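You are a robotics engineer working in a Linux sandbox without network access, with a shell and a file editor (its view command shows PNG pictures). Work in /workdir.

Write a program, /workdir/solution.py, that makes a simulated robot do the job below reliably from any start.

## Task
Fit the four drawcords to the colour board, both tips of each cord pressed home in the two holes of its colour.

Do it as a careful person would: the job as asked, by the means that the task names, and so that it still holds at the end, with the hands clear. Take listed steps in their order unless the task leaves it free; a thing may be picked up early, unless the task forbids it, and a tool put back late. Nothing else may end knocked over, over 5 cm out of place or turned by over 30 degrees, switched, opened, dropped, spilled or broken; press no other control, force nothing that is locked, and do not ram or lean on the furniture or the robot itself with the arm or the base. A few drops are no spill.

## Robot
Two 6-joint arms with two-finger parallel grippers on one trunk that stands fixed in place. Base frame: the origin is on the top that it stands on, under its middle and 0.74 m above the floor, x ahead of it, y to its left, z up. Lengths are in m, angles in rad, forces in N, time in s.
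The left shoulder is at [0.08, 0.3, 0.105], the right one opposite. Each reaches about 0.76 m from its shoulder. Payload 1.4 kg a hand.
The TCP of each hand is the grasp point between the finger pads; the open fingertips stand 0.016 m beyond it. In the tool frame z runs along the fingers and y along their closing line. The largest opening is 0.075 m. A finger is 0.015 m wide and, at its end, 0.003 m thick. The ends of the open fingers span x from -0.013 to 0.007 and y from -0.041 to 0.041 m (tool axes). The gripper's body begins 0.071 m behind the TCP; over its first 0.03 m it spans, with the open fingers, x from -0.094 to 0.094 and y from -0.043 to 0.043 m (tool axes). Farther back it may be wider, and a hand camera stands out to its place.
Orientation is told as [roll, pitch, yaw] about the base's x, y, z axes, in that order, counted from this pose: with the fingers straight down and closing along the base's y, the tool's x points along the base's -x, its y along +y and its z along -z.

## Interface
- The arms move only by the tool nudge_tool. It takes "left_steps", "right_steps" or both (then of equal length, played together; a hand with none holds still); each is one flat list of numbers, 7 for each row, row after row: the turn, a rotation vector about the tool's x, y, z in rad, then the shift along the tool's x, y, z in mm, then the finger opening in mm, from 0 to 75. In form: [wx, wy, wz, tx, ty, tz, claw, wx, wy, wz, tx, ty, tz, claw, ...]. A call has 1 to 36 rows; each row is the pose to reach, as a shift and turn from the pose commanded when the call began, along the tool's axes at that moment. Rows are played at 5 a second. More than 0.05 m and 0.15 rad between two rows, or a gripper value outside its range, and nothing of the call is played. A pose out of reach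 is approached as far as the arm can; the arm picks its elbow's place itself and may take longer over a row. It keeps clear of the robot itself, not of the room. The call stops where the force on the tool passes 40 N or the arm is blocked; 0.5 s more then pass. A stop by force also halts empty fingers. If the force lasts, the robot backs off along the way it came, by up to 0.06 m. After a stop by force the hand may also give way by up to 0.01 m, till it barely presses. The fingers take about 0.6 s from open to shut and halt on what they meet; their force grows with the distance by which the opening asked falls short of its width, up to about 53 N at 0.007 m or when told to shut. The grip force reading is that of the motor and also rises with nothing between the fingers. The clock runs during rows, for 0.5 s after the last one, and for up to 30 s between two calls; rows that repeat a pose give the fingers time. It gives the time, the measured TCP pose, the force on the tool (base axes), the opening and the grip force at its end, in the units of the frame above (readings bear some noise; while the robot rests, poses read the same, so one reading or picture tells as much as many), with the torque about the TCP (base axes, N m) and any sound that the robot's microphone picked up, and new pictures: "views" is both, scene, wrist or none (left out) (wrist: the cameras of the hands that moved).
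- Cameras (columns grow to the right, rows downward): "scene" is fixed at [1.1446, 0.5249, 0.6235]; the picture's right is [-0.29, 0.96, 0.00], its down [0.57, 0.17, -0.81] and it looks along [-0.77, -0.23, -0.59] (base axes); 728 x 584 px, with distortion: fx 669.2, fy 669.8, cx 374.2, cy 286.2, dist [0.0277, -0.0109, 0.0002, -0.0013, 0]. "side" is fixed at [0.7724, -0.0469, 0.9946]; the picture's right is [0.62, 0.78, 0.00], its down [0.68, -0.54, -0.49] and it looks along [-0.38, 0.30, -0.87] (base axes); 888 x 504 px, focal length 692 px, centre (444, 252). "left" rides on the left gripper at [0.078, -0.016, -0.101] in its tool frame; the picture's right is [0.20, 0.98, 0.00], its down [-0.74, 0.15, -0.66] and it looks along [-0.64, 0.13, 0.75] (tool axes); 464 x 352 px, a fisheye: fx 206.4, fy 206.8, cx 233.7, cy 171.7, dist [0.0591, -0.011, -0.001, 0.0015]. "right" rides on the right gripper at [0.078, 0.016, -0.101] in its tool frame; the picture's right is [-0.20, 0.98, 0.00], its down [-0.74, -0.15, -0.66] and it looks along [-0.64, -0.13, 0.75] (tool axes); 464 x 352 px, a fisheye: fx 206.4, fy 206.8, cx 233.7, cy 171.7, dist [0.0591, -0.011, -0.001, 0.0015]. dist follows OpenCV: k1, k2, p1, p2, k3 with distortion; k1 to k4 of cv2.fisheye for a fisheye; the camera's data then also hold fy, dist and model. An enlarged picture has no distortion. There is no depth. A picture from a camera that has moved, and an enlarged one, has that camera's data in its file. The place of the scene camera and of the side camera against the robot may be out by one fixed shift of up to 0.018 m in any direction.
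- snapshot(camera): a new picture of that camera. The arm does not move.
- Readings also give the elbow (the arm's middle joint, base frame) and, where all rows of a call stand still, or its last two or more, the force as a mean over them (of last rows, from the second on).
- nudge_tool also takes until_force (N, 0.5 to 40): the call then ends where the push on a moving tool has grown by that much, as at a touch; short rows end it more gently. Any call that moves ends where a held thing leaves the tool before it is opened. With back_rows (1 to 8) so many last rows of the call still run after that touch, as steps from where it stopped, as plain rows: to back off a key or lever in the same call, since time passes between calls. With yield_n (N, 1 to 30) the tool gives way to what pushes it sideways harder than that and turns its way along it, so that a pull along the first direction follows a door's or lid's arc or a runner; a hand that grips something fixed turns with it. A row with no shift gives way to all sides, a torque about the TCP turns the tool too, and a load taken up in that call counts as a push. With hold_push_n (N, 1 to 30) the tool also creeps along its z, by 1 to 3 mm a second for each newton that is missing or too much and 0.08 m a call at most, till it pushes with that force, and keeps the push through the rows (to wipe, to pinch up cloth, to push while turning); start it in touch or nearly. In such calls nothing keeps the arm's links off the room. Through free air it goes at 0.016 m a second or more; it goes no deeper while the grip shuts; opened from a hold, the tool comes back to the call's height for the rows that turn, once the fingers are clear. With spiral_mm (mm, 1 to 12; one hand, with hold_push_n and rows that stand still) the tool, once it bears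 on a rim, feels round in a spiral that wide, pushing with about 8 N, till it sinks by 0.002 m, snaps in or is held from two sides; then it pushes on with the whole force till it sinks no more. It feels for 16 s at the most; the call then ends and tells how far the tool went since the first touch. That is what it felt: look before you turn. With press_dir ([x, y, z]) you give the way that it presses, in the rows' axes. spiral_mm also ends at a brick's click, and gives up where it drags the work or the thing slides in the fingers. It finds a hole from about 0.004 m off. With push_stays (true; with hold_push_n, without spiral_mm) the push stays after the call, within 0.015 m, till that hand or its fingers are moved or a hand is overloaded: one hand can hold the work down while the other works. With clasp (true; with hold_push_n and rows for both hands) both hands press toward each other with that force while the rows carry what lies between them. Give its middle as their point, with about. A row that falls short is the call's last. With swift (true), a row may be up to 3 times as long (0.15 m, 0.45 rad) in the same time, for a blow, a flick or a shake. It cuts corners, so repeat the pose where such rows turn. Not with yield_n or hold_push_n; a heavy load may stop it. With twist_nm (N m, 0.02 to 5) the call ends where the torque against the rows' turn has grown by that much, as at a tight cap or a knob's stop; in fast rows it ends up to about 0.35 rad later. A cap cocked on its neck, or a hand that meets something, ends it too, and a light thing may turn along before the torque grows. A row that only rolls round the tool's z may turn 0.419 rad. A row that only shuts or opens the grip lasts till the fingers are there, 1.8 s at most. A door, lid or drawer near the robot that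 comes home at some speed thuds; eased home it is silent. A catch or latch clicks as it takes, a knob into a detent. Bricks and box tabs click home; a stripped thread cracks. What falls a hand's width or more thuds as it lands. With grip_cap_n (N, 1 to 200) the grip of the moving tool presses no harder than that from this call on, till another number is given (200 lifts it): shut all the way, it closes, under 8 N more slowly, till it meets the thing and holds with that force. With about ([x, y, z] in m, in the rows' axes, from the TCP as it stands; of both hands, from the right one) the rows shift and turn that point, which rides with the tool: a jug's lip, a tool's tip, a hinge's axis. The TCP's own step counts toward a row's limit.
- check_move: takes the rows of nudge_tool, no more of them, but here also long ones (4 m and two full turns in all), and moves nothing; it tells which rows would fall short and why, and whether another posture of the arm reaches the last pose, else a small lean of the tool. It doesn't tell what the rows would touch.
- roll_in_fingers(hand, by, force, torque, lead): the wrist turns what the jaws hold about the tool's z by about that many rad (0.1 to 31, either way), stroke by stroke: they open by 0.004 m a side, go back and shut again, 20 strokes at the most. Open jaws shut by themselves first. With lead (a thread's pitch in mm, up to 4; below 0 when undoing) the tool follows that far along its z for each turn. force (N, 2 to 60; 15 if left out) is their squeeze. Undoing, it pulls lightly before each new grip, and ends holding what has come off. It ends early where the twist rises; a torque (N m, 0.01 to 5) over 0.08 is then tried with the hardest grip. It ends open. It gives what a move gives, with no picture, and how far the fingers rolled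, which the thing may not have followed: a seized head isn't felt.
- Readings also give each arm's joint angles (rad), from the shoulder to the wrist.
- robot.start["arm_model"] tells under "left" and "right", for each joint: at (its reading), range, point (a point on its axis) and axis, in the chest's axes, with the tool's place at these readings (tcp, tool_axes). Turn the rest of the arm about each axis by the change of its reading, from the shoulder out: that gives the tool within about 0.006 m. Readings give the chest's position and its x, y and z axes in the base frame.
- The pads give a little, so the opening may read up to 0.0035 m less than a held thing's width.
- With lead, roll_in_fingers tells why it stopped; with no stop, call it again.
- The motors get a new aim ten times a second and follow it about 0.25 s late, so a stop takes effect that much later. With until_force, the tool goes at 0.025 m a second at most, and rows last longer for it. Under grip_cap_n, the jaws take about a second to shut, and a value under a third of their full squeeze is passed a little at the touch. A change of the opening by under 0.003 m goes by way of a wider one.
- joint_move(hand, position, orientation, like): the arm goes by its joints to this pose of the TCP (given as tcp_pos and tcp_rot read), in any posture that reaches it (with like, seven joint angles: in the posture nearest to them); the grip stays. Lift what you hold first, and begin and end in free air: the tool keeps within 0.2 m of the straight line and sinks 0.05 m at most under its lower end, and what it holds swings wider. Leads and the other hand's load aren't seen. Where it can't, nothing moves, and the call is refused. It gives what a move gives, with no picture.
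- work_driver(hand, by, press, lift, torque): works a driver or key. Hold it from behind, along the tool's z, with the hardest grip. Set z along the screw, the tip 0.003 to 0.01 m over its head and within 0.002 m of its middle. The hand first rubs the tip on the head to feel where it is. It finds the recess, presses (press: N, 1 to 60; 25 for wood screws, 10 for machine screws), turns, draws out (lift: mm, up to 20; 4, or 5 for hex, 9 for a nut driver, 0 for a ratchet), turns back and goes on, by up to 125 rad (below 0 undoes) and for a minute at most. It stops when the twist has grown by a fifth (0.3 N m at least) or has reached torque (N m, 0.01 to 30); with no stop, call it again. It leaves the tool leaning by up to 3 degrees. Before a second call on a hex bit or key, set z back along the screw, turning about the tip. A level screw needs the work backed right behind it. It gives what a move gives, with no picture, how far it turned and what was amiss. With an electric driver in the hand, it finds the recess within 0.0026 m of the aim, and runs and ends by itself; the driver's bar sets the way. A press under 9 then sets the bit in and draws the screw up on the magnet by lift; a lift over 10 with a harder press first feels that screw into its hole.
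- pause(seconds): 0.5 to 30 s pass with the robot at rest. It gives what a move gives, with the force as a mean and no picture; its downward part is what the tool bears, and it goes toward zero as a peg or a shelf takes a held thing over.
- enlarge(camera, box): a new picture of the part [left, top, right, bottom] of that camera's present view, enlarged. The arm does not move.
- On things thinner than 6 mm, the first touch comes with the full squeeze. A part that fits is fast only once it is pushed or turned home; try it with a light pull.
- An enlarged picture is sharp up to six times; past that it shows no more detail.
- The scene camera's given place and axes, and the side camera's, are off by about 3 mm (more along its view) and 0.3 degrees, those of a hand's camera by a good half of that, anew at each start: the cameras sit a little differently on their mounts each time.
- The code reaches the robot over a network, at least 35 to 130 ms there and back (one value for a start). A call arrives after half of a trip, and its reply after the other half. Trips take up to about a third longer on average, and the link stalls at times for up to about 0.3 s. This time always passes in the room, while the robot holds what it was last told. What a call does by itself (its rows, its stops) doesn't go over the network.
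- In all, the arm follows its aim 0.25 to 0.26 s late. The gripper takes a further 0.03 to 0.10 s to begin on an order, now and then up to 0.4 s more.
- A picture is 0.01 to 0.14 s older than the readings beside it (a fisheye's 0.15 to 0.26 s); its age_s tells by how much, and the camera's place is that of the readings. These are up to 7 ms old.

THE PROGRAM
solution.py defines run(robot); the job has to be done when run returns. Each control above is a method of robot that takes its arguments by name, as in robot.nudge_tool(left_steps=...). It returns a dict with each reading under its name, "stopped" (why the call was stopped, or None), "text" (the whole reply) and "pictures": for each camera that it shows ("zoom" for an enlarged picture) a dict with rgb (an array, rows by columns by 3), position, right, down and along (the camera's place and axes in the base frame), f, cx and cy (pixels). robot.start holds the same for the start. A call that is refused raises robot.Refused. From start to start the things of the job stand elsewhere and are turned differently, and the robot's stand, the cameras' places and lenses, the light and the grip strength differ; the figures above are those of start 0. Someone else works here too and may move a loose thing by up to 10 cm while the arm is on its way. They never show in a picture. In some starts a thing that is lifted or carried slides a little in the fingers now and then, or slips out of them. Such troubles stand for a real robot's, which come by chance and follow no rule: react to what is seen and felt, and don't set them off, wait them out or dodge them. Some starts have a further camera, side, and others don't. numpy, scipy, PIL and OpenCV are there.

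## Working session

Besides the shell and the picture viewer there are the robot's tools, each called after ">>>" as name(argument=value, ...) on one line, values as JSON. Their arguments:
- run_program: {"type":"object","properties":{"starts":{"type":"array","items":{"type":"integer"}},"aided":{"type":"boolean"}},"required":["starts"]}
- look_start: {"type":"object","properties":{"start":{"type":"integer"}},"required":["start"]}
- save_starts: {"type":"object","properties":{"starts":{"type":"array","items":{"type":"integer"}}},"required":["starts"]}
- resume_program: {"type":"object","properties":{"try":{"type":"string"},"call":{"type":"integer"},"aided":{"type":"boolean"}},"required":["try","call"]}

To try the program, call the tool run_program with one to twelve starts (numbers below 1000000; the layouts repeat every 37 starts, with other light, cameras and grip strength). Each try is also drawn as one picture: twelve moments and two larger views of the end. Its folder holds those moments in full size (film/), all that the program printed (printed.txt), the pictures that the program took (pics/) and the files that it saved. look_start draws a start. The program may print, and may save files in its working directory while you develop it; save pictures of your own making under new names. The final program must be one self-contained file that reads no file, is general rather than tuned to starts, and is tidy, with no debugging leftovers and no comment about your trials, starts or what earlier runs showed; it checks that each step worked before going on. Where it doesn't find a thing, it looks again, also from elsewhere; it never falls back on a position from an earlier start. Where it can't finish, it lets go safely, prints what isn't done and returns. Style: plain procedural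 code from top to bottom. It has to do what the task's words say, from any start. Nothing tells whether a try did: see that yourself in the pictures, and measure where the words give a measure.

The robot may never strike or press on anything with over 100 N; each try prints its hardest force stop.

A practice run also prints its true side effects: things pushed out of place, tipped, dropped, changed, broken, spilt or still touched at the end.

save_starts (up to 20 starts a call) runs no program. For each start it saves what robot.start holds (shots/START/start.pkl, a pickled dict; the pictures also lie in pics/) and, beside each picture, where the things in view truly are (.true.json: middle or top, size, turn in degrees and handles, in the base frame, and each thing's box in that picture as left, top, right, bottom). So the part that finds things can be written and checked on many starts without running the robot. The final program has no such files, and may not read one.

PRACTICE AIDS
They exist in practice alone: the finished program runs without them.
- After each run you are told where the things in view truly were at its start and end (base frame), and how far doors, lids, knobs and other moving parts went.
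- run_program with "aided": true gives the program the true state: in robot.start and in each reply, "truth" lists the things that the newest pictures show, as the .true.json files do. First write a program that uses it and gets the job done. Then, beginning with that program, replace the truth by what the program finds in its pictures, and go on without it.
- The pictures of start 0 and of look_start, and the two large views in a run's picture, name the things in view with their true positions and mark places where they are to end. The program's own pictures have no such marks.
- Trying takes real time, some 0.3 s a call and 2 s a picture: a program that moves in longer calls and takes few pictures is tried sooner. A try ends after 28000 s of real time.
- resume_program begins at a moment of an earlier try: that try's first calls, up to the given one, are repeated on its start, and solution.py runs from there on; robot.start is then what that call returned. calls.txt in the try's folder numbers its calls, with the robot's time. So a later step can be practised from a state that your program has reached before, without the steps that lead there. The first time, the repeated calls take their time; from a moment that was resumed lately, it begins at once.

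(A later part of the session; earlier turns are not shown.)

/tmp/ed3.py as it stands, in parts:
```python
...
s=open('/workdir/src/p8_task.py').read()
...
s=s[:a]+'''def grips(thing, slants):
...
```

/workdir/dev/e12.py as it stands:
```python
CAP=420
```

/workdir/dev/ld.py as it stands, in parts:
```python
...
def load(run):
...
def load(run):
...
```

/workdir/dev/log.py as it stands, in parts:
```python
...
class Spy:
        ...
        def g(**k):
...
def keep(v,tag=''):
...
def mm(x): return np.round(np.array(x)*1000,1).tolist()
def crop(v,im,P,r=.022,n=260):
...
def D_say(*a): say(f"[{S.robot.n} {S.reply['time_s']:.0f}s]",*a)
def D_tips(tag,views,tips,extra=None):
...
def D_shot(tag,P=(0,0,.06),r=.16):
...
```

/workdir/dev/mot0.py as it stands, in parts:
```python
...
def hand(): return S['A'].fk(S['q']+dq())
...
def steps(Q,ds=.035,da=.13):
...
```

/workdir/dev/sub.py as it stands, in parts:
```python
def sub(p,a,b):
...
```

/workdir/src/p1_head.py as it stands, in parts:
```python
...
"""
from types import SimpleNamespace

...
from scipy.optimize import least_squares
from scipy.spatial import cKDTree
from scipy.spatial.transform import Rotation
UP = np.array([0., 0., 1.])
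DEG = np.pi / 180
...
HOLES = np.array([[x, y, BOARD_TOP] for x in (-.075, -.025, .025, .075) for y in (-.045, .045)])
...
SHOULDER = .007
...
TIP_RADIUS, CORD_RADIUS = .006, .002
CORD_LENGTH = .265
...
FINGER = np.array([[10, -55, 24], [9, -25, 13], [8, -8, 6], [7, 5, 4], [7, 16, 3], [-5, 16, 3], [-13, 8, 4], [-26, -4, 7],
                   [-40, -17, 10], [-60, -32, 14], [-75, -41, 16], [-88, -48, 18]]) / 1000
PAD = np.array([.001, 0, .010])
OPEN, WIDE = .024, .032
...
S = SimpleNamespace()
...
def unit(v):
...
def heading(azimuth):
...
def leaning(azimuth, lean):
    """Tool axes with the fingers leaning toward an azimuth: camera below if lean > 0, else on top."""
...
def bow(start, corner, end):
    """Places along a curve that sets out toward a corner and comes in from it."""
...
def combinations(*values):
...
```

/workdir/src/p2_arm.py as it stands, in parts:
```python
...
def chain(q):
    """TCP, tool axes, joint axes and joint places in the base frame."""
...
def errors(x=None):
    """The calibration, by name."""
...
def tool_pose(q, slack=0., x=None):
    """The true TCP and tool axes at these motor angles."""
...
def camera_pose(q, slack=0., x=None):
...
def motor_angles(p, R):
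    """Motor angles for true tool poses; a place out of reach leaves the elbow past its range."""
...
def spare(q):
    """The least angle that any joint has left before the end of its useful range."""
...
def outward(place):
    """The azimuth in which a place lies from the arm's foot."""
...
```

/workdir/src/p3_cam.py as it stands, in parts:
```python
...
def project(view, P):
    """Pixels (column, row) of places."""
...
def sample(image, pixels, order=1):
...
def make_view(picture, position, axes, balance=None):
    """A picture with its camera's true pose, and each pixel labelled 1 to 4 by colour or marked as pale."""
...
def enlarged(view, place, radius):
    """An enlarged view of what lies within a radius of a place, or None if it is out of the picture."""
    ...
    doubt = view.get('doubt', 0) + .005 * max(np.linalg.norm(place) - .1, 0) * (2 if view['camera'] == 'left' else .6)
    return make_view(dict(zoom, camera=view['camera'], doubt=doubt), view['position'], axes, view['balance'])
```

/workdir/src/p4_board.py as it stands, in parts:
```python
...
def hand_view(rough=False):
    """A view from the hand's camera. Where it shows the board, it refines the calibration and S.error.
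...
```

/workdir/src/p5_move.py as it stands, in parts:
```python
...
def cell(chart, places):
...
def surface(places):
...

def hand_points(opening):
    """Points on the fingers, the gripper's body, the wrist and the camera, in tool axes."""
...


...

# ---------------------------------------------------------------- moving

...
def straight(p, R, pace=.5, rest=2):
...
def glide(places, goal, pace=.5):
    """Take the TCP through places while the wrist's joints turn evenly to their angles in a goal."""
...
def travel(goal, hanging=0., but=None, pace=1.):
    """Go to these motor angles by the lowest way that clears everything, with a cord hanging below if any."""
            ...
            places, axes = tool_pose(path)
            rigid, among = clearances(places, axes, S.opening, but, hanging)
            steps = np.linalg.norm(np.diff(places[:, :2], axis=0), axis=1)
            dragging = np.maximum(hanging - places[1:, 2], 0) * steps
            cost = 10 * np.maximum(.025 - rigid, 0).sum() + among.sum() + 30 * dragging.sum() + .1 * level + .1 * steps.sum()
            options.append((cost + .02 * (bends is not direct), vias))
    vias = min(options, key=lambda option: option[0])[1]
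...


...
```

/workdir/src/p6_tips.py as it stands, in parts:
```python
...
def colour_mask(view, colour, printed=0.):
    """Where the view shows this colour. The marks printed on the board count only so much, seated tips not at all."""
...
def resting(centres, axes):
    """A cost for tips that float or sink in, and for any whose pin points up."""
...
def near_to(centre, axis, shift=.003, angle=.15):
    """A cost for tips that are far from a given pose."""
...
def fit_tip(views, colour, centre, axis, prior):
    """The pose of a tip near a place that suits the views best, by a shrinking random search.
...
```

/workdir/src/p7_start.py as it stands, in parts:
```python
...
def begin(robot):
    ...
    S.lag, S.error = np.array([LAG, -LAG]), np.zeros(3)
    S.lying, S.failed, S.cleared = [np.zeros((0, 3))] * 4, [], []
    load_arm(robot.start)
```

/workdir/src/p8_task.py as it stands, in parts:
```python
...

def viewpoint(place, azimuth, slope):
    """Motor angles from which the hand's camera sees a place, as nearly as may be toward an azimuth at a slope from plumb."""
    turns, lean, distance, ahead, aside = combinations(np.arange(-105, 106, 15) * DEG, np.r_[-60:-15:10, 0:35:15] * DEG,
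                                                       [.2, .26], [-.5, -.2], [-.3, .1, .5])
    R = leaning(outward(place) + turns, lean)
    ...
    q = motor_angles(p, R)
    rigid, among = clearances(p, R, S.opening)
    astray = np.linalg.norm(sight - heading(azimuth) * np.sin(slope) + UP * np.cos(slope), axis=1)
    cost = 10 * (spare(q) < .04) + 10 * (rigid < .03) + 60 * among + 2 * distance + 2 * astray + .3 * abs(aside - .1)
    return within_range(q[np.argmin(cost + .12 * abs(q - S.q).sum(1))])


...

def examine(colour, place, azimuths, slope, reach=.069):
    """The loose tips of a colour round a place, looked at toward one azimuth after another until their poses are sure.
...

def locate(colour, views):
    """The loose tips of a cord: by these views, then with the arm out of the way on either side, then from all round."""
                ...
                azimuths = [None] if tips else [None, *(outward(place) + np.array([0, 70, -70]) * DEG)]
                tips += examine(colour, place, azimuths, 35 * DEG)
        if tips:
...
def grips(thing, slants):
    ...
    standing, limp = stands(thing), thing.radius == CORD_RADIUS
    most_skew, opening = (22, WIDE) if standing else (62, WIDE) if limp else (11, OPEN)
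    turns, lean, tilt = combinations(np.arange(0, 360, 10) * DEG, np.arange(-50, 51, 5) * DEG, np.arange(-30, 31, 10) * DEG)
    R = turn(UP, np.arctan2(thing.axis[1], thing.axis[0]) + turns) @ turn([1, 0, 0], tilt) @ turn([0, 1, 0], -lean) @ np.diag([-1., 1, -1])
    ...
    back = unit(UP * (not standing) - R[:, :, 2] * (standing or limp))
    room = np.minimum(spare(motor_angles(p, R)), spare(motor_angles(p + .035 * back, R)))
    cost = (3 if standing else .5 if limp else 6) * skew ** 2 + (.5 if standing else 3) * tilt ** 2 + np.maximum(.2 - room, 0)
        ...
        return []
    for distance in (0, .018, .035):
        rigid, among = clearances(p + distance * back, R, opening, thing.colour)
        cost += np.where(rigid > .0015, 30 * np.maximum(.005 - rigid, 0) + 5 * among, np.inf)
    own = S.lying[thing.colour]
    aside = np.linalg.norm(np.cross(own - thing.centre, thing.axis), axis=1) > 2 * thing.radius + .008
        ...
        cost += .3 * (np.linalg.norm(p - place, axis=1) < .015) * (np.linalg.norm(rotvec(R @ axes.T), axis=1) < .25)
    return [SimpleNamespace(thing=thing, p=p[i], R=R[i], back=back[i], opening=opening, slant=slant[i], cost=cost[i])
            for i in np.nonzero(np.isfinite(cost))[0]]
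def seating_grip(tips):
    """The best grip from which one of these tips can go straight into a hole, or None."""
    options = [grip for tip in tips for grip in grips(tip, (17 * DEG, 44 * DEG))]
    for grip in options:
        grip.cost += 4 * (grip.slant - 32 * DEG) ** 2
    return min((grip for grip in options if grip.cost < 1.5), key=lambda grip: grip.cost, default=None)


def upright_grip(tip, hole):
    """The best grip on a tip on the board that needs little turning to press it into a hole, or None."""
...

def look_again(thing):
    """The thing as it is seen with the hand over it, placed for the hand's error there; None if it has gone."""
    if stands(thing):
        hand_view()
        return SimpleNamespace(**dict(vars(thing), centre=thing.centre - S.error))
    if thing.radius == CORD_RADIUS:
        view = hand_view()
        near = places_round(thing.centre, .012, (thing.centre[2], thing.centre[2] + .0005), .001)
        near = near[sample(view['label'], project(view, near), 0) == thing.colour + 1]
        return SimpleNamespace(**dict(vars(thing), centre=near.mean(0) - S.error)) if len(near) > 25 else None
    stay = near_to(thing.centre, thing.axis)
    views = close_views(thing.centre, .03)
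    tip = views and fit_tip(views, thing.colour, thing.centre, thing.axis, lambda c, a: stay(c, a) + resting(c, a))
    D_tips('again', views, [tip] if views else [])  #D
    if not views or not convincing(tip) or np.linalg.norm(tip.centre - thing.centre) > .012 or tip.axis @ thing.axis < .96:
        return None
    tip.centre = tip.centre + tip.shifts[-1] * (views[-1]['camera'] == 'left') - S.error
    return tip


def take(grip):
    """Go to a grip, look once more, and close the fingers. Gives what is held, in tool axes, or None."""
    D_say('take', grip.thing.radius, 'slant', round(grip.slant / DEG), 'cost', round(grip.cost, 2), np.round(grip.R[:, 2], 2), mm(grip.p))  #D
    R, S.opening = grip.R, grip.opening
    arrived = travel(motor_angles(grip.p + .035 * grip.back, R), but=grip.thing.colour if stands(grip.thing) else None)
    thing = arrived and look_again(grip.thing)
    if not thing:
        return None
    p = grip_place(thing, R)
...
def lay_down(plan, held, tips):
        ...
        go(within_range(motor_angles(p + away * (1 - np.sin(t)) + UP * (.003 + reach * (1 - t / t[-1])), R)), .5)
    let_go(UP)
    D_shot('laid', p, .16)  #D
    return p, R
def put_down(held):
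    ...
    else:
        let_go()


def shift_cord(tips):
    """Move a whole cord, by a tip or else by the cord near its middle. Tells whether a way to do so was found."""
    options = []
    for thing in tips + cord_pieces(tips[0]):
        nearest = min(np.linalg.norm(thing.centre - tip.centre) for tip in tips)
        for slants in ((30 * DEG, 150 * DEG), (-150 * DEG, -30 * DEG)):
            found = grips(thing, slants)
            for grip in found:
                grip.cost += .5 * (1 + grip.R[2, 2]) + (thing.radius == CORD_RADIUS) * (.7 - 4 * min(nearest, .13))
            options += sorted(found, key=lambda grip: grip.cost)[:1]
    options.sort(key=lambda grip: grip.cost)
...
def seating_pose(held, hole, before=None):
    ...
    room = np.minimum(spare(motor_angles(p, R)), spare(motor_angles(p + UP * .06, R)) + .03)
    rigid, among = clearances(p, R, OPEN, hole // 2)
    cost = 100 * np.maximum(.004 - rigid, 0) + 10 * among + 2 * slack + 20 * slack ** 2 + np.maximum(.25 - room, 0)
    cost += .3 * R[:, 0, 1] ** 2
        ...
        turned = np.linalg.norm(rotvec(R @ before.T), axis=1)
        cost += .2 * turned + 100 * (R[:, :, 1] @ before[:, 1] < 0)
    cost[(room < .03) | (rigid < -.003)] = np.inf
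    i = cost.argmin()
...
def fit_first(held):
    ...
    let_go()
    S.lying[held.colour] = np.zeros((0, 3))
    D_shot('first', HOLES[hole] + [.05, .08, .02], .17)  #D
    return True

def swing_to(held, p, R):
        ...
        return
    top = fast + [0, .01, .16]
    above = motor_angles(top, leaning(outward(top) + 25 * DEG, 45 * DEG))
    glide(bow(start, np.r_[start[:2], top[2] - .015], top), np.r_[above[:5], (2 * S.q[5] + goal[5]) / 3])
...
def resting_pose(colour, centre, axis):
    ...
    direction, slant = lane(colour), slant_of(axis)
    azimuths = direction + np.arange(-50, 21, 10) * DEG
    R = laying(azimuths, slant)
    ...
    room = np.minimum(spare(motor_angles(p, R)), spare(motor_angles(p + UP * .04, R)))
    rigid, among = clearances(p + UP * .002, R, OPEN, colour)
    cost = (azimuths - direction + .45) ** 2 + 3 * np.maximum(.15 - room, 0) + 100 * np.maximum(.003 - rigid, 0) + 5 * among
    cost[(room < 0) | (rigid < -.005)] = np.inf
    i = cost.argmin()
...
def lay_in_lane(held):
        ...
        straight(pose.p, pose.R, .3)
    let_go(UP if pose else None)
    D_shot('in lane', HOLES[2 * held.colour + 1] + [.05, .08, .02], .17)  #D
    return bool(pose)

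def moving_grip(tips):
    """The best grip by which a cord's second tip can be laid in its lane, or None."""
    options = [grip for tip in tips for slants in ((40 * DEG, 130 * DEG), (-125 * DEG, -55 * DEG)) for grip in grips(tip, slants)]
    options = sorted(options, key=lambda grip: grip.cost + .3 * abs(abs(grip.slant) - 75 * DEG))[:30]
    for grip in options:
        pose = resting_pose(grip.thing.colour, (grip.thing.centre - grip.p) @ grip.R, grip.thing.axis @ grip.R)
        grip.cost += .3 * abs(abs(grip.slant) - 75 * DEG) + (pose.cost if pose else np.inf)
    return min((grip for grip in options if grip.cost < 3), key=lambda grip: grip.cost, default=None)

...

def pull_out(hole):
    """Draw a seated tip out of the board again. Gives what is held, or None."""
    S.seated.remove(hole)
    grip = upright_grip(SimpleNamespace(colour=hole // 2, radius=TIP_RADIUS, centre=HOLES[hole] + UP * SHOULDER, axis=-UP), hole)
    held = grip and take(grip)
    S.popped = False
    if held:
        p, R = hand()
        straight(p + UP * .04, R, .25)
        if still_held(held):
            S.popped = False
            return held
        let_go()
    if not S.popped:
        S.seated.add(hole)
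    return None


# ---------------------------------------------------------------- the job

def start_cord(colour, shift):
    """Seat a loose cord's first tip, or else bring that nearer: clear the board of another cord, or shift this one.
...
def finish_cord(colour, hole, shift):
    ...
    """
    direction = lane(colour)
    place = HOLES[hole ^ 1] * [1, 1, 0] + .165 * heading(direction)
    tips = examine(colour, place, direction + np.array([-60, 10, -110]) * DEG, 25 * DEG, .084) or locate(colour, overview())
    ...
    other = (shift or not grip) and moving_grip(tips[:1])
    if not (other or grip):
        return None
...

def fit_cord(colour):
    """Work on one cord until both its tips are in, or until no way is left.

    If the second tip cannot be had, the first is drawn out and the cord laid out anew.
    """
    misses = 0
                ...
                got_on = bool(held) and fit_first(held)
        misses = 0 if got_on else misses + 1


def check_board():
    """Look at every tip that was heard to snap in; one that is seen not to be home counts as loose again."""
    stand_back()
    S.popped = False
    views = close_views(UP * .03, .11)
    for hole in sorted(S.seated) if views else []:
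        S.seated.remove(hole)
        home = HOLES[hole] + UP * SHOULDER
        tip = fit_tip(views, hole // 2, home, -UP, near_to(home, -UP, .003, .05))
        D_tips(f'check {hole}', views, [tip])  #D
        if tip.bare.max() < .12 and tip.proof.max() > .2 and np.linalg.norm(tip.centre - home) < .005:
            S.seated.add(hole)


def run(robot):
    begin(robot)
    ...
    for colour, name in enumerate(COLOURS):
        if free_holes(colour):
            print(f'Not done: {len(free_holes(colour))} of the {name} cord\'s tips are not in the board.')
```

```bash
cd /workdir; cat >> dev/sub.py <<'E'
def cut(p,a,b,new):
    p='/workdir/src/'+p;s=open(p).read();assert s.count(a)==1,(p,a,s.count(a));i=s.index(a);j=s.index(b,i) if b else len(s);open(p,'w').write(s[:i]+new+s[j:])
E
cat > /tmp/ed.py <<'E'
exec(open('/workdir/dev/sub.py').read())
sub('p1_head.py',"from types import SimpleNamespace","from functools import lru_cache\nfrom types import SimpleNamespace")
sub('p1_head.py',"from scipy.spatial import cKDTree","from scipy.spatial import ConvexHull, cKDTree")
sub('p1_head.py',"PAD = np.array","# The box round the hand in which distances to it are tabled.\nHAND_BOX, HAND_STEP = np.array([[-.14, -.1, -.27], [.14, .1, .05]]), .003\nPAD = np.array")
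M='p5_move.py'
cut(M,'def hand_points','# ---------------------------------------------------------------- moving','''def hand_parts(opening):
    """Points on each finger, the gripper's body, the wrist, the camera and its bracket, in tool axes."""
    fingers = [np.array([[x, side * (opening / 2 + share * thick), z] for x, z, thick in FINGER for share in (0, 1)]) for side in (-1, 1)]
    body = np.stack(combinations([-.094, -.06, -.025, .008], [-.04, 0, .04], [-.066, -.101]), 1)
    rim = heading(np.arange(8) * np.pi / 4)
    wrist = np.concatenate([rim * radius + [-.044, 0, z] for radius, z in ((.035, -.11), (.04, -.15), (.055, -.18), (.055, -.22))])
    cube = np.stack(combinations([-.0125, .0125], [-.0125, .0125], [-.019, .004]), 1) @ S.mount[1].T + S.mount[0]
    bracket = np.concatenate([np.linspace([.01, 0, -.14], cube.mean(0), 3) + corner for corner in .005 * np.r_[np.eye(3), -np.eye(3)]])
    return [*fingers, body, wrist, cube, bracket]


@lru_cache
def hand_distances(opening):
    """A table of the distance to the hand, negative inside it."""
    grid = np.stack(np.meshgrid(*[np.arange(*ends, HAND_STEP) for ends in HAND_BOX.T], indexing='ij'), -1)
    table = np.full(grid.shape[:3], .03)
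    for part in hand_parts(opening):
        faces = np.unique(ConvexHull(part).equations.round(5), axis=0)
        near = ((grid > part.min(0) - .03) & (grid < part.max(0) + .03)).all(-1)
        boxed = np.linalg.norm(grid[near] - np.clip(grid[near], part.min(0), part.max(0)), axis=1)
        table[near] = np.minimum(table[near], np.maximum((grid[near] @ faces[:, :3].T + faces[:, 3]).max(1), np.where(boxed, boxed, -1)))
    return table


def guess_shape(colour):
    """Until a cord that was let go on the board is traced, take it to fill all the arches that it may form."""
    t = np.linspace(0, np.pi, 15)[:, None]
    start = HOLES[2 * colour + 1] + UP * .02
    ends = [[0, -.09, 0]] if 2 * colour in S.seated else [[-.03, .06, 0], [.02, .08, 0], [.07, .06, 0], [.05, 0, 0]]
    S.shapes[colour] = np.concatenate([start + np.multiply(end, .5 - np.cos(t) / 2) + [lean, 0, .46 * CORD_LENGTH] * np.sin(t)
                                       for end in ends for lean in (-.02, .02)])


def clearances(p, R, opening, but=None, hanging=0.):
    """For tool poses: the gap to everything rigid (the fingertips may touch), and that to the cords on the board, up to 3 cm."""
    local = np.concatenate(hand_parts(opening))
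    points = p[:, None] + local @ R.transpose(0, 2, 1)
    gaps = points[..., 2] - cell(S.heights, points)
    rigid = np.where(local[:, 2] > .007, gaps + .02 * (gaps > -.002), gaps).min(1)
    table = hand_distances(opening)

    def gap_to(places):
        i = np.rint(((places - p[:, None]) @ R - HAND_BOX[0]) / HAND_STEP).astype(int)
        return table[tuple(np.moveaxis(np.clip(i, 0, np.array(table.shape) - 1), -1, 0))].min(1)

    for k in S.seated:
        rigid = np.minimum(rigid, gap_to(HOLES[k] + UP * np.array([[.004], [.011], [.018]])) - TIP_RADIUS + .03 * (but is None))
    cords = np.concatenate([np.full((1, 3), 9.)] + [points for colour, points in S.shapes.items() if colour != but])
    soft = gap_to(cords)
    if hanging:
        below = p[:, None] - UP * np.linspace(0, hanging, 8)[:, None] + R[:, None, :, 0] * [.06, .06, 0]
        soft = np.minimum(soft, cKDTree(cords).query(below)[0].min(1) - .01)
    return rigid, soft


''')
sub(M," - TIP_RADIUS + .03 * (but is None))"," - TIP_RADIUS)")
sub(M,"rigid, among = clearances(places, axes, S.opening, but, hanging)","rigid, soft = clearances(places, axes, S.opening, but, hanging)")
sub(M,"cost = 10 * np.maximum(.025 - rigid, 0).sum() + among.sum() + 30","cost = 10 * np.maximum(.02 - rigid, 0).sum() + 3 * np.maximum(.025 - soft, 0).sum() + 30")
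sub(M," * dragging.sum() + .1 * level + .1 * steps.sum()\n            options.append((cost + .02"," * dragging.sum()\n            options.append((cost + .1 * level + .1 * steps.sum() + .02")
sub('p7_start.py',"S.lying, S.failed, S.cleared = [np.zeros((0, 3))] * 4, [], []","S.lying, S.shapes, S.failed, S.cleared = [np.zeros((0, 3))] * 4, {}, [], []")
C='p3_cam.py'
sub(C,'''    return make_view(dict(zoom, camera=view['camera'], doubt=doubt), view['position'], axes, view['balance'])
''','''    zoom = make_view(dict(zoom, camera=view['camera'], doubt=doubt), view['position'], axes, view['balance'])
    return zoom if view['camera'] == 'left' else without_arm(zoom)


def without_arm(view):
    """A view in which the arm's white links do not pass for bare ground."""
    e = errors()
    joints = (np.array(chain(S.q + e.offset)[3][:4]) - e.origin) @ e.axes
    hidden = np.zeros(view['pale'].shape, np.uint8)
    for place in np.linspace(joints[:-1], joints[1:], 12).reshape(-1, 3):
        radius = .055 * view['f'] / np.linalg.norm(place - view['position'])
        cv2.circle(hidden, project(view, place).astype(int).tolist(), int(radius), 1, -1)
    return dict(view, pale=view['pale'] & (hidden == 0))
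''')
P='p8_task.py'
sub(P,"def viewpoint(place, azimuth, slope):","def viewpoint(place, azimuth, slope, nearest=.2):")
sub(P,"[.2, .26], [-.5, -.2]","[nearest, nearest + .06], [-.5, -.2]")
sub(P,'''    rigid, among = clearances(p, R, S.opening)
    astray''','''    rigid, soft = clearances(p, R, S.opening)
    astray''')
sub(P,"10 * (rigid < .03) + 60 * among + 2 * distance","10 * (rigid < .02) + 100 * (.03 - soft) + 2 * distance")
cut(P,'def examine','def locate','''def trace_cords(views):
    """Set S.shapes to the places that these views, from different sides, show the cords on the board to fill."""
    places = np.stack(combinations(np.arange(-.22, .3, .004), np.arange(-.19, .28, .004), np.arange(.005, .21, .004)), 1)
    places = places[places[:, 2] > surface(places) + .003]
    colours = sorted({k // 2 for k in S.seated})
    hits, sights = np.zeros((len(places), len(colours))), np.zeros((len(places), len(colours), 3))
    for view in views if colours else []:
        u, sight = project(view, places), places - view['position']
        ground = sample(view['pale'], u, 0)
        misses = np.stack([map_coordinates(cv2.distanceTransform(np.uint8(colour_mask(view, colour) == 0), cv2.DIST_L2, 3),
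                                           u.T[::-1], order=0, cval=1e4) for colour in colours], 1)
        misses *= np.linalg.norm(sight, axis=1, keepdims=True) / view['f']
        hits += np.where(misses < .002, 1, -99 * (ground[:, None] & (misses > .003)))
        sights += (misses < .002)[..., None] * unit(sight)[:, None]
        possible = (hits >= 0).any(1)
        places, hits, sights = places[possible], hits[possible], sights[possible]
    filled = (hits >= max(2, .55 * len(views))) & (np.linalg.norm(sights, axis=2) < .96 * hits)
    for colour, points in zip(colours, (places[mask] for mask in filled.T)):
        groups = np.unique(np.floor(points / .008), axis=0, return_inverse=True)[1].ravel()
        if len(points) > 40:
            S.shapes[colour] = np.array([points[groups == i].mean(0) for i in range(groups.max() + 1)])


def look_round(place):
    """Trace the cords on the board from three sides. Gives the wide views, and enlarged ones of what is near a place."""
    wide, close = [], []
    for azimuth in (50, -20, -95):
        travel(viewpoint(place, azimuth * DEG, 32 * DEG, .27))
        wide.append(hand_view())
        close.append(enlarged(wide[-1], place, .1))
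        if len(wide) == 2:
            fixed = [enlarged(view, place + UP * .04, .15) for view in S.fixed.values()]
    wide, close = ([view for view in views + fixed if view] for views in (wide, close))
    trace_cords(wide)
    D_shapes(wide)  #D
    return wide, close


def examine(colour, place, azimuths):
    """The loose tips of a colour round a place, looked at toward one azimuth after another until their poses are sure.

    An azimuth of None leaves the arm where it is.
    """
    places = places_round(place, .069, (.006, max(place[2] + .02, .065)))
    places = places[(places[:, 2] > surface(places) + .002) & (places[:, 2] < np.maximum(surface(places) + .038, place[2] + .02))]
    views, tips = [], []
    for azimuth in azimuths:
        if azimuth is not None:
            travel(viewpoint(place, azimuth, 35 * DEG))
        views = [view for view in views if view['camera'] == 'left'] + close_views(place, .08)
        tips = find_tips(views, colour, places, resting if colour in S.shapes else lying_flat)
        D_tips('examine', views, tips)  #D
        flat = [tip for tip in tips if colour not in S.shapes and tip.centre[2] < .009 and abs(tip.axis[2]) < .2]
        for tip in flat:
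            tip.axis = tip.axis if seen_in_depth(tip) else unit(tip.axis * [1, 1, 0])
        sure = [tip for tip in tips if seen_in_depth(tip) or any(tip is other for other in flat)]
        if sure or (azimuth is not None and not tips):
            return sure
    return tips


def find_second_tip(colour):
    """The loose tip of a cord whose other tip is seated, or None."""
    wide, close = look_round(HOLES[2 * colour + 1] + [.03, .075, 0])
    places = S.shapes[colour]
    tips = [tip for tip in find_tips(close, colour, places, resting) if seen_in_depth(tip)]
    D_tips('second', close, tips)  #D
    for rough in [] if tips else find_tips(wide, colour, places, resting)[:2]:
        tips = tips or examine(colour, rough.centre, outward(rough.centre) + np.array([-70, 0, 70]) * DEG)
    tips = tips or locate(colour, overview())
    if tips:
        S.shapes[colour] = places[np.linalg.norm(places - tips[0].centre, axis=1) > .028]
    return tips[0] if tips else None


''')
sub(P,"tips += examine(colour, place, azimuths, 35 * DEG)","tips += examine(colour, place, azimuths)")
sub(P,'''    most_skew, opening = (22, WIDE) if standing else (62, WIDE) if limp else (11, OPEN)
''','''    most_skew = 22 if standing else 62 if limp and thing.colour not in S.shapes else 11
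    opening, way = WIDE if standing or limp else OPEN, .06 if standing else .035
''')
sub(P,"spare(motor_angles(p + .035 * back, R)))","spare(motor_angles(p + way * back, R)))")
sub(P,'''    for distance in (0, .018, .035):
        rigid, among = clearances(p + distance * back, R, opening, thing.colour)
        cost += np.where(rigid > .0015, 30 * np.maximum(.005 - rigid, 0) + 5 * among, np.inf)
''','''    for distance in np.linspace(0, way, 4):
        rigid, soft = clearances(p + distance * back, R, opening)
        cost += np.where(rigid > .0015, 20 * np.maximum(.005 - rigid, 0) + 15 * np.maximum(.01 - soft, 0), np.inf)
''')
sub(P,"back=back[i], opening=opening,","back=back[i], way=way, opening=opening,")
sub(P,"grips(tip, (17 * DEG, 44 * DEG))]","grips(tip, (14 * DEG, 43 * DEG))]")
sub(P,"    return min((grip for grip in options if grip.cost < 1.5), key=lambda grip: grip.cost, default=None)\n\n\ndef look_again","    return min(options, key=lambda grip: grip.cost, default=None)\n\n\ndef look_again")
cut(P,'def look_again','def take','''def look_again(thing):
    """The thing as it is seen with the hand over it, placed for the hand's error there; None if it has gone."""
    if thing.radius == CORD_RADIUS and thing.colour in S.shapes:
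        tip = look_again(thing.tip)
        return tip and neck(tip)
    if thing.radius == CORD_RADIUS:
        view = hand_view()
        near = places_round(thing.centre, .012, (thing.centre[2], thing.centre[2] + .0005), .001)
        near = near[sample(view['label'], project(view, near), 0) == thing.colour + 1]
        return SimpleNamespace(**dict(vars(thing), centre=near.mean(0) - S.error)) if len(near) > 25 else None
    stay = near_to(thing.centre, thing.axis, *((.002, .07) if stands(thing) else ()))
    views = close_views(thing.centre, .03)
    tip = views and fit_tip(views, thing.colour, thing.centre, thing.axis, lambda c, a: stay(c, a) + resting(c, a) * (not stands(thing)))
    D_tips('again', views, [tip] if views else [])  #D
    if not views or tip.bare.max() > .35 or tip.proof.max() < (.1 if stands(thing) else .48):
        return None
    if np.linalg.norm(tip.centre - thing.centre) > .012 or tip.axis @ thing.axis < .96:
        return None
    tip.centre = tip.centre + tip.shifts[-1] * (views[-1]['camera'] == 'left') - S.error
    return tip


def neck(tip):
    """The piece of cord just behind a tip."""
    return SimpleNamespace(colour=tip.colour, radius=CORD_RADIUS, centre=tip.centre - .026 * tip.axis, axis=tip.axis, tip=tip)


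''')
sub(P,"arrived = travel(motor_angles(grip.p + .035 * grip.back, R), but=grip.thing.colour if stands(grip.thing) else None)","arrived = travel(motor_angles(grip.p + grip.way * grip.back, R))")
sub(P,"most_skew = 22 if standing else 62","most_skew = 22 if standing else 62")
sub(P,"    let_go(UP)\n    D_shot('laid'","    let_go()\n    D_shot('laid'")
sub(P,'''    rigid, among = clearances(p, R, OPEN, hole // 2)
    cost = 100 * np.maximum(.004 - rigid, 0) + 10 * among +''','''    rigid, soft = clearances(p, R, OPEN, hole // 2)
    cost = 100 * np.maximum(.004 - rigid, 0) + 10 * np.maximum(.015 - soft, 0) +''')
sub(P,'''        cost += .2 * turned + 100 * (R[:, :, 1] @ before[:, 1] < 0)
    cost[(room < .03) | (rigid < -.003)] = np.inf''','''        cost += .2 * turned
    cost[(room < .03) | (rigid < -.003) | (R[:, 0, 2] < 0)] = np.inf''')
sub(P,'''    S.lying[held.colour] = np.zeros((0, 3))
''','''    S.lying[held.colour] = np.zeros((0, 3))
    guess_shape(held.colour)
''')
sub(P,'''    top = fast + [0, .01, .16]
''','''    if abs(goal - S.q)[5] < .9 and abs(start[0] - fast[0]) < .035 and 0 < start[1] - fast[1] < .1 and p[1] < 0:
        raised = np.r_[start[:2], p[2]]
        glide(np.r_[np.linspace(start, raised, 4)[1:], bow(raised, (raised + p) / 2 - [.09, 0, 0], p)], goal)
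        return
    top = fast + [0, .01, .16]
''')
sub(P,"azimuths = direction + np.arange(-50, 21, 10) * DEG","azimuths = np.arange(-20, 101, 10) * DEG")
sub(P,'''    rigid, among = clearances(p + UP * .002, R, OPEN, colour)
    cost = (azimuths - direction + .45) ** 2 + 3 * np.maximum(.15 - room, 0) + 100 * np.maximum(.003 - rigid, 0) + 5 * among
''','''    rigid, soft = clearances(p + UP * .002, R, OPEN, colour)
    cost = .4 * (azimuths + .2) ** 2 + 3 * np.maximum(.15 - room, 0) + 100 * np.maximum(.003 - rigid, 0) + 5 * np.maximum(.015 - soft, 0)
''')
sub(P,'''    let_go(UP if pose else None)
''','''    let_go()
    guess_shape(held.colour)
''')
sub(P,'''def moving_grip(tips):''','''def moving_grip(tip):''')
sub(P,'''    options = [grip for tip in tips for slants in ((40 * DEG, 130 * DEG), (-125 * DEG, -55 * DEG)) for grip in grips(tip, slants)]
    options = sorted(options, key=lambda grip: grip.cost + .3 * abs(abs(grip.slant) - 75 * DEG))[:30]
    for grip in options:
        pose = resting_pose(grip.thing.colour, (grip.thing.centre - grip.p) @ grip.R, grip.thing.axis @ grip.R)
        grip.cost += .3 * abs(abs(grip.slant) - 75 * DEG) + (pose.cost if pose else np.inf)
''','''    options = []
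    for thing in (tip, neck(tip)):
        for slants in ((40 * DEG, 130 * DEG), (-125 * DEG, -55 * DEG)):
            options += sorted(grips(thing, slants), key=lambda grip: grip.cost)[:15]
    for grip in options:
        pose = resting_pose(tip.colour, (grip.thing.centre - grip.p) @ grip.R, grip.thing.axis @ grip.R)
        grip.cost += .3 * (grip.thing is not tip) + (pose.cost if pose else np.inf)
''')
sub(P,'''    let_go()
    D_shot('second')  #D
''','''    let_go()
    guess_shape(held.colour)
    D_shot('second')  #D
''')
cut(P,'def pull_out','# ---------------------------------------------------------------- the job','''def pull_out(hole):
    """Draw a cord's only seated tip out of the board again. Gives what is held, or None."""
    colour, centre = hole // 2, HOLES[hole] + UP * SHOULDER
    S.seated.remove(hole)
    S.shapes[colour] = S.shapes[colour][np.linalg.norm(S.shapes[colour] - centre, axis=1) > .028]
    grip = upright_grip(SimpleNamespace(colour=colour, radius=TIP_RADIUS, centre=centre, axis=-UP), hole)
    held = grip and take(grip)
    S.popped = False
    if held:
        p, R = hand()
        straight(p + UP * .04, R, .25)
        if still_held(held):
            S.popped = False
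            del S.shapes[colour]
            return held
        let_go()
    S.seated.add(hole)
    return None


''')
cut(P,"    direction = lane(colour)\n    place = HOLES[hole ^ 1]","    if not (other or grip)",'''    tip = find_second_tip(colour)
    grip = tip and seating_grip([tip])
    other = tip and (shift or not grip or grip.cost > .8) and moving_grip(tip)
    if other and grip and not shift and other.cost > grip.cost + .3:
        other = None
''')
cut(P,'def check_board','def run','''def check_board():
    """Look at every tip that was heard to snap in; one that is seen not to be home counts as loose again."""
    S.popped = False
    views = look_round(UP * .03)[1]
    for hole in sorted(S.seated):
        S.seated.remove(hole)
        home = HOLES[hole] + UP * SHOULDER
        tip = fit_tip(views, hole // 2, home, -UP, near_to(home, -UP, .003, .05))
        D_tips(f'check {hole}', views, [tip])  #D
        if np.median(tip.bare) < .12 and tip.proof.max() > .2 and np.linalg.norm(tip.centre - home) < .005:
            S.seated.add(hole)
    S.shapes = {colour: shape for colour, shape in S.shapes.items() if len(free_holes(colour)) < 2}


''')
sub(P,'''            fit_cord(colour)
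            if S.popped:
                check_board()
        check_board()
''','''            if free_holes(colour):
                fit_cord(colour)
                check_board()
''')
sub(P,'''        misses = 0 if got_on else misses + 1
''','''        misses = 0 if got_on else misses + 1
        if S.popped:
            check_board()
''')
E
python3 /tmp/ed.py; cat >> dev/log.py <<'E'
def D_shapes(views):
    STATES.append(dict(n=S.robot.n,shapes=dict(S.shapes),seated=set(S.seated),q=S.q,lying=list(S.lying)))
    D_say('shapes',{c:(len(P),np.round(P.min(0)*1000).astype(int).tolist(),np.round(P.max(0)*1000).astype(int).tolist()) for c,P in S.shapes.items() if c==S.cur})
    for v in views: keep(v,'wide')
    if not S.shapes: return
    for v in (views[0],views[2]):
        P=np.array([HOLES[2*S.cur][0]*.5+.02,.04,.06]);im,M=crop(v,v['rgb'],P,.15,360)
        for u in project(v,np.concatenate(list(S.shapes.values()))): cv2.circle(im,tuple(np.rint(M@np.r_[u,1]).astype(int)),1,(255,0,255),-1)
        cv2.putText(im,f"{S.robot.n} traced",(2,14),0,.5,(0,0,0),1);SHOTS.append(im[:,:,::-1].copy())
E
sed -i "/D_shot('top'/d; /D_shot('rolled'/d; /D_shot('hanging'/d; /D_shot('first'/d; /D_shot('second')/d; /D_shot('in lane'/d" src/p8_task.py
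cat > dev/r3.py <<'E'
exec(open('/workdir/dev/ld.py').read())
D=load('020_start0');S.seated=set();S.failed=[];S.error=np.zeros(3);S.opening=OPEN;S.lying=[np.zeros((0,3))]*4;S.slack=0;S.shapes={}
t=time.time();hand_distances(OPEN);print('table',time.time()-t)
def U(a,b,ax):
    a=a+UP*.023;e=b-.016*ax;t=np.linspace(0,1,40)[:,None]
    for h in np.arange(.05,.3,.005):
        P=(1-t)**3*a+3*t*(1-t)**2*(a+UP*h)+3*t*t*(1-t)*(e-ax*h)+t**3*e
        if np.linalg.norm(np.diff(P,axis=0),axis=1).sum()>CORD_LENGTH: break
    return P
sg=lambda g: g and (round(g.cost,2),round(g.slant/DEG),g.thing.radius,np.round(g.R[:,2],2),'roll',round(motor_angles(g.p,g.R)[5],2))
for c in (3,2,1,0):
    h=HOLES[2*c+1];S.seated.add(2*c+1);guess_shape(c);S.q=motor_angles(h+[-.04,-.02,.07],leaning(30*DEG,-37*DEG))
    for az in (50,-20,-95):
        t=time.time();P=h+[.03,.075,0];q=viewpoint(P,az*DEG,32*DEG,.27);d=unit(P-camera_pose(q)[0]);print('  view',az,round(np.arctan2(d[1],d[0])/DEG),round(np.arccos(-d[2])/DEG),mm(tool_pose(q)[0]),np.round(q,1),round(time.time()-t,2));S.q=q
    for off,az,tilt in (([.003,.058,.016],20,2),([.061,.052,.013],86,40),([.044,0,.016],100,17))[:3 if c==3 else 2]:
        ax=heading(np.array(az*DEG))*np.sin(tilt*DEG)-UP*np.cos(tilt*DEG);tip=SimpleNamespace(colour=c,radius=TIP_RADIUS,centre=h*[1,1,0]+off,axis=ax)
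        P=U(h,tip.centre,ax);S.shapes[c]=P[np.linalg.norm(P-tip.centre,axis=1)>.028];t=time.time()
        print(c,off,sg(seating_grip([tip])),sg(moving_grip(tip)),round(time.time()-t,1))
    S.seated.add(2*c);S.shapes[c]=U(h,HOLES[2*c]+UP*.007,-UP)
E
python3 dev/r3.py; dev/build.sh mix 1 dev/e12.py
```

```text
table 0.4410407543182373
  view 50 59 33 [41.0, -15.9, 122.6] [ 0.2  0.5  1.5  1.1  2.3 -1.8] 0.04
  view -20 -15 31 [-33.5, 133.8, 126.0] [ 0.   0.   2.   1.2  2.1 -1.7] 0.03
  view -95 -40 24 [19.1, 169.4, 142.3] [-0.2  0.   1.9  1.2  2.1 -1.9] 0.04
3 [0.003, 0.058, 0.016] (np.float64(0.26), 25, 0.006, array([ 0.14, -0.4 , -0.91]), 'roll', np.float64(2.01)) None 0.4
3 [0.061, 0.052, 0.013] (np.float64(0.12), 34, 0.006, array([ 0.16,  0.1 , -0.98]), 'roll', np.float64(1.91)) (np.float64(0.29), 44, 0.006, array([ 0.18, -0.07, -0.98]), 'roll', np.float64(1.84)) 0.2
3 [0.044, 0, 0.016] None (np.float64(0.68), 42, 0.002, array([-0.  , -0.42, -0.91]), 'roll', np.float64(1.75)) 0.2
  view 50 56 33 [-14.3, -13.3, 122.6] [ 0.3  0.4  1.7  1.2  2.3 -1.7] 0.06
  view -20 -17 31 [-82.9, 139.3, 126.0] [ 0.2 -0.1  2.1  1.3  2.1 -1.6] 0.05
  view -95 -81 35 [-2.4, 201.7, 141.7] [-0.5  0.1  1.7  1.5  1.6 -2. ] 0.05
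2 [0.003, 0.058, 0.016] (np.float64(0.21), 23, 0.006, array([ 0.42,  0.15, -0.89]), 'roll', np.float64(-1.81)) None 0.1
2 [0.061, 0.052, 0.013] (np.float64(0.19), 40, 0.006, array([ 0.,  0., -1.]), 'roll', np.float64(1.89)) (np.float64(0.66), -65, 0.006, array([-0.03, -0.42, -0.91]), 'roll', np.float64(-1.39)) 0.3
  view 50 53 33 [-71.0, -9.6, 122.6] [ 0.5  0.3  1.8  1.2  2.3 -1.6] 0.05
  view -20 -20 31 [-131.7, 146.3, 126.0] [ 0.4 -0.2  2.2  1.4  2.1 -1.4] 0.05
  view -95 -84 35 [-48.2, 204.5, 141.7] [-0.4 -0.1  1.9  1.5  1.6 -2. ] 0.05
1 [0.003, 0.058, 0.016] (np.float64(0.21), 23, 0.006, array([ 0.42,  0.15, -0.89]), 'roll', np.float64(-1.68)) (np.float64(1.32), 43, 0.002, array([ 0.66,  0.24, -0.71]), 'roll', np.float64(-2.0)) 0.1
1 [0.061, 0.052, 0.013] (np.float64(0.18), 35, 0.006, array([ 0.01,  0.09, -1.  ]), 'roll', np.float64(1.79)) (np.float64(0.68), 45, 0.006, array([-0.01, -0.09, -1.  ]), 'roll', np.float64(1.71)) 0.3
  view 50 50 33 [-129.4, -4.2, 122.6] [ 0.6  0.2  1.9  1.3  2.3 -1.5] 0.06
  view -20 -15 33 [-155.1, 160.9, 124.5] [ 0.7 -0.1  2.4  1.5  2.3 -1. ] 0.06
  view -95 -91 31 [24.6, 182.2, 176.8] [-0.6  0.2  1.3  1.5  1.4 -0.8] 0.07
0 [0.003, 0.058, 0.016] (np.float64(0.23), 23, 0.006, array([ 0.42,  0.15, -0.89]), 'roll', np.float64(-1.52)) (np.float64(0.76), 48, 0.002, array([ 0.66,  0.38, -0.64]), 'roll', np.float64(-1.44)) 0.2
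0 [0.061, 0.052, 0.013] (np.float64(0.15), 35, 0.006, array([ 0.01,  0.09, -1.  ]), 'roll', np.float64(1.84)) (np.float64(0.44), 50, 0.006, array([-0.01, -0.17, -0.98]), 'roll', np.float64(1.71)) 0.3
```

```bash
cd /workdir; ls; ls src dev runs | head -120; wc -l src/*.py; cat dev/build.sh; cat dev/e12.py
```

```text
dev
pics
runs
shots
solution.py
src
src_old
start0
viz
dev:
a1.py
a2.py
a3.py
base.py
build.sh
e1.py
e10.py
e11.py
e12.py
e2.py
e3.py
e4.py
e5.py
e6.py
e7.py
e8.py
e9.py
ld.py
log.py
montage.py
mot0.py
plan.py
r2.py
r3.py
reach.py
rod.py
shapes.pkl
sub.py
t1.py
t10.py
t11.py
t12.py
t13.py
t2.py
t3.py
t4.py
t5.py
t6.py
t7.py
t8.py
t9.py
tools.py
tr.sh
trace_cords.py
vis0.py

runs:
003_start0
004_start1
005_start0
006_start0
007_start0
008_start0
009_start0
010_start0
011_start0
012_start0
012_start17
012_start27
013_start0
013_start24
013_start34
013_start36
014_start0
015_start0
016_start0
017_start0
018_start0
018_start1
019_start0
020_start0
020_start11
020_start2
020_start21
020_start26
020_start33
020_start5
020_start7
021_start0
021_start11
021_start2
021_start21
021_start26
021_start7

src:
p1_head.py
p2_arm.py
p3_cam.py
p4_board.py
p5_move.py
p6_tips.py
p7_start.py
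p8_task.py
  106 src/p1_head.py
   94 src/p2_arm.py
   87 src/p3_cam.py
  158 src/p4_board.py
  215 src/p5_move.py
  148 src/p6_tips.py
   47 src/p7_start.py
  782 src/p8_task.py
 1637 total
#!/bin/bash
# build.sh side|noside|mix shots [extra file]
cd /workdir
case $1 in side) W="True";; noside) W="False";; *) W="int(robot.start['pictures']['scene']['rgb'].sum())%2==0";; esac
{ cat src/p[1-8]*.py; echo "SHOOT=$2"; echo "def WITH_SIDE(robot): return $W"; cat dev/log.py; [ -n "$3" ] && cat $3; } > solution.py
python3 -m pyflakes solution.py 2>/dev/null | grep -v redefinition | head
CAP=420
```

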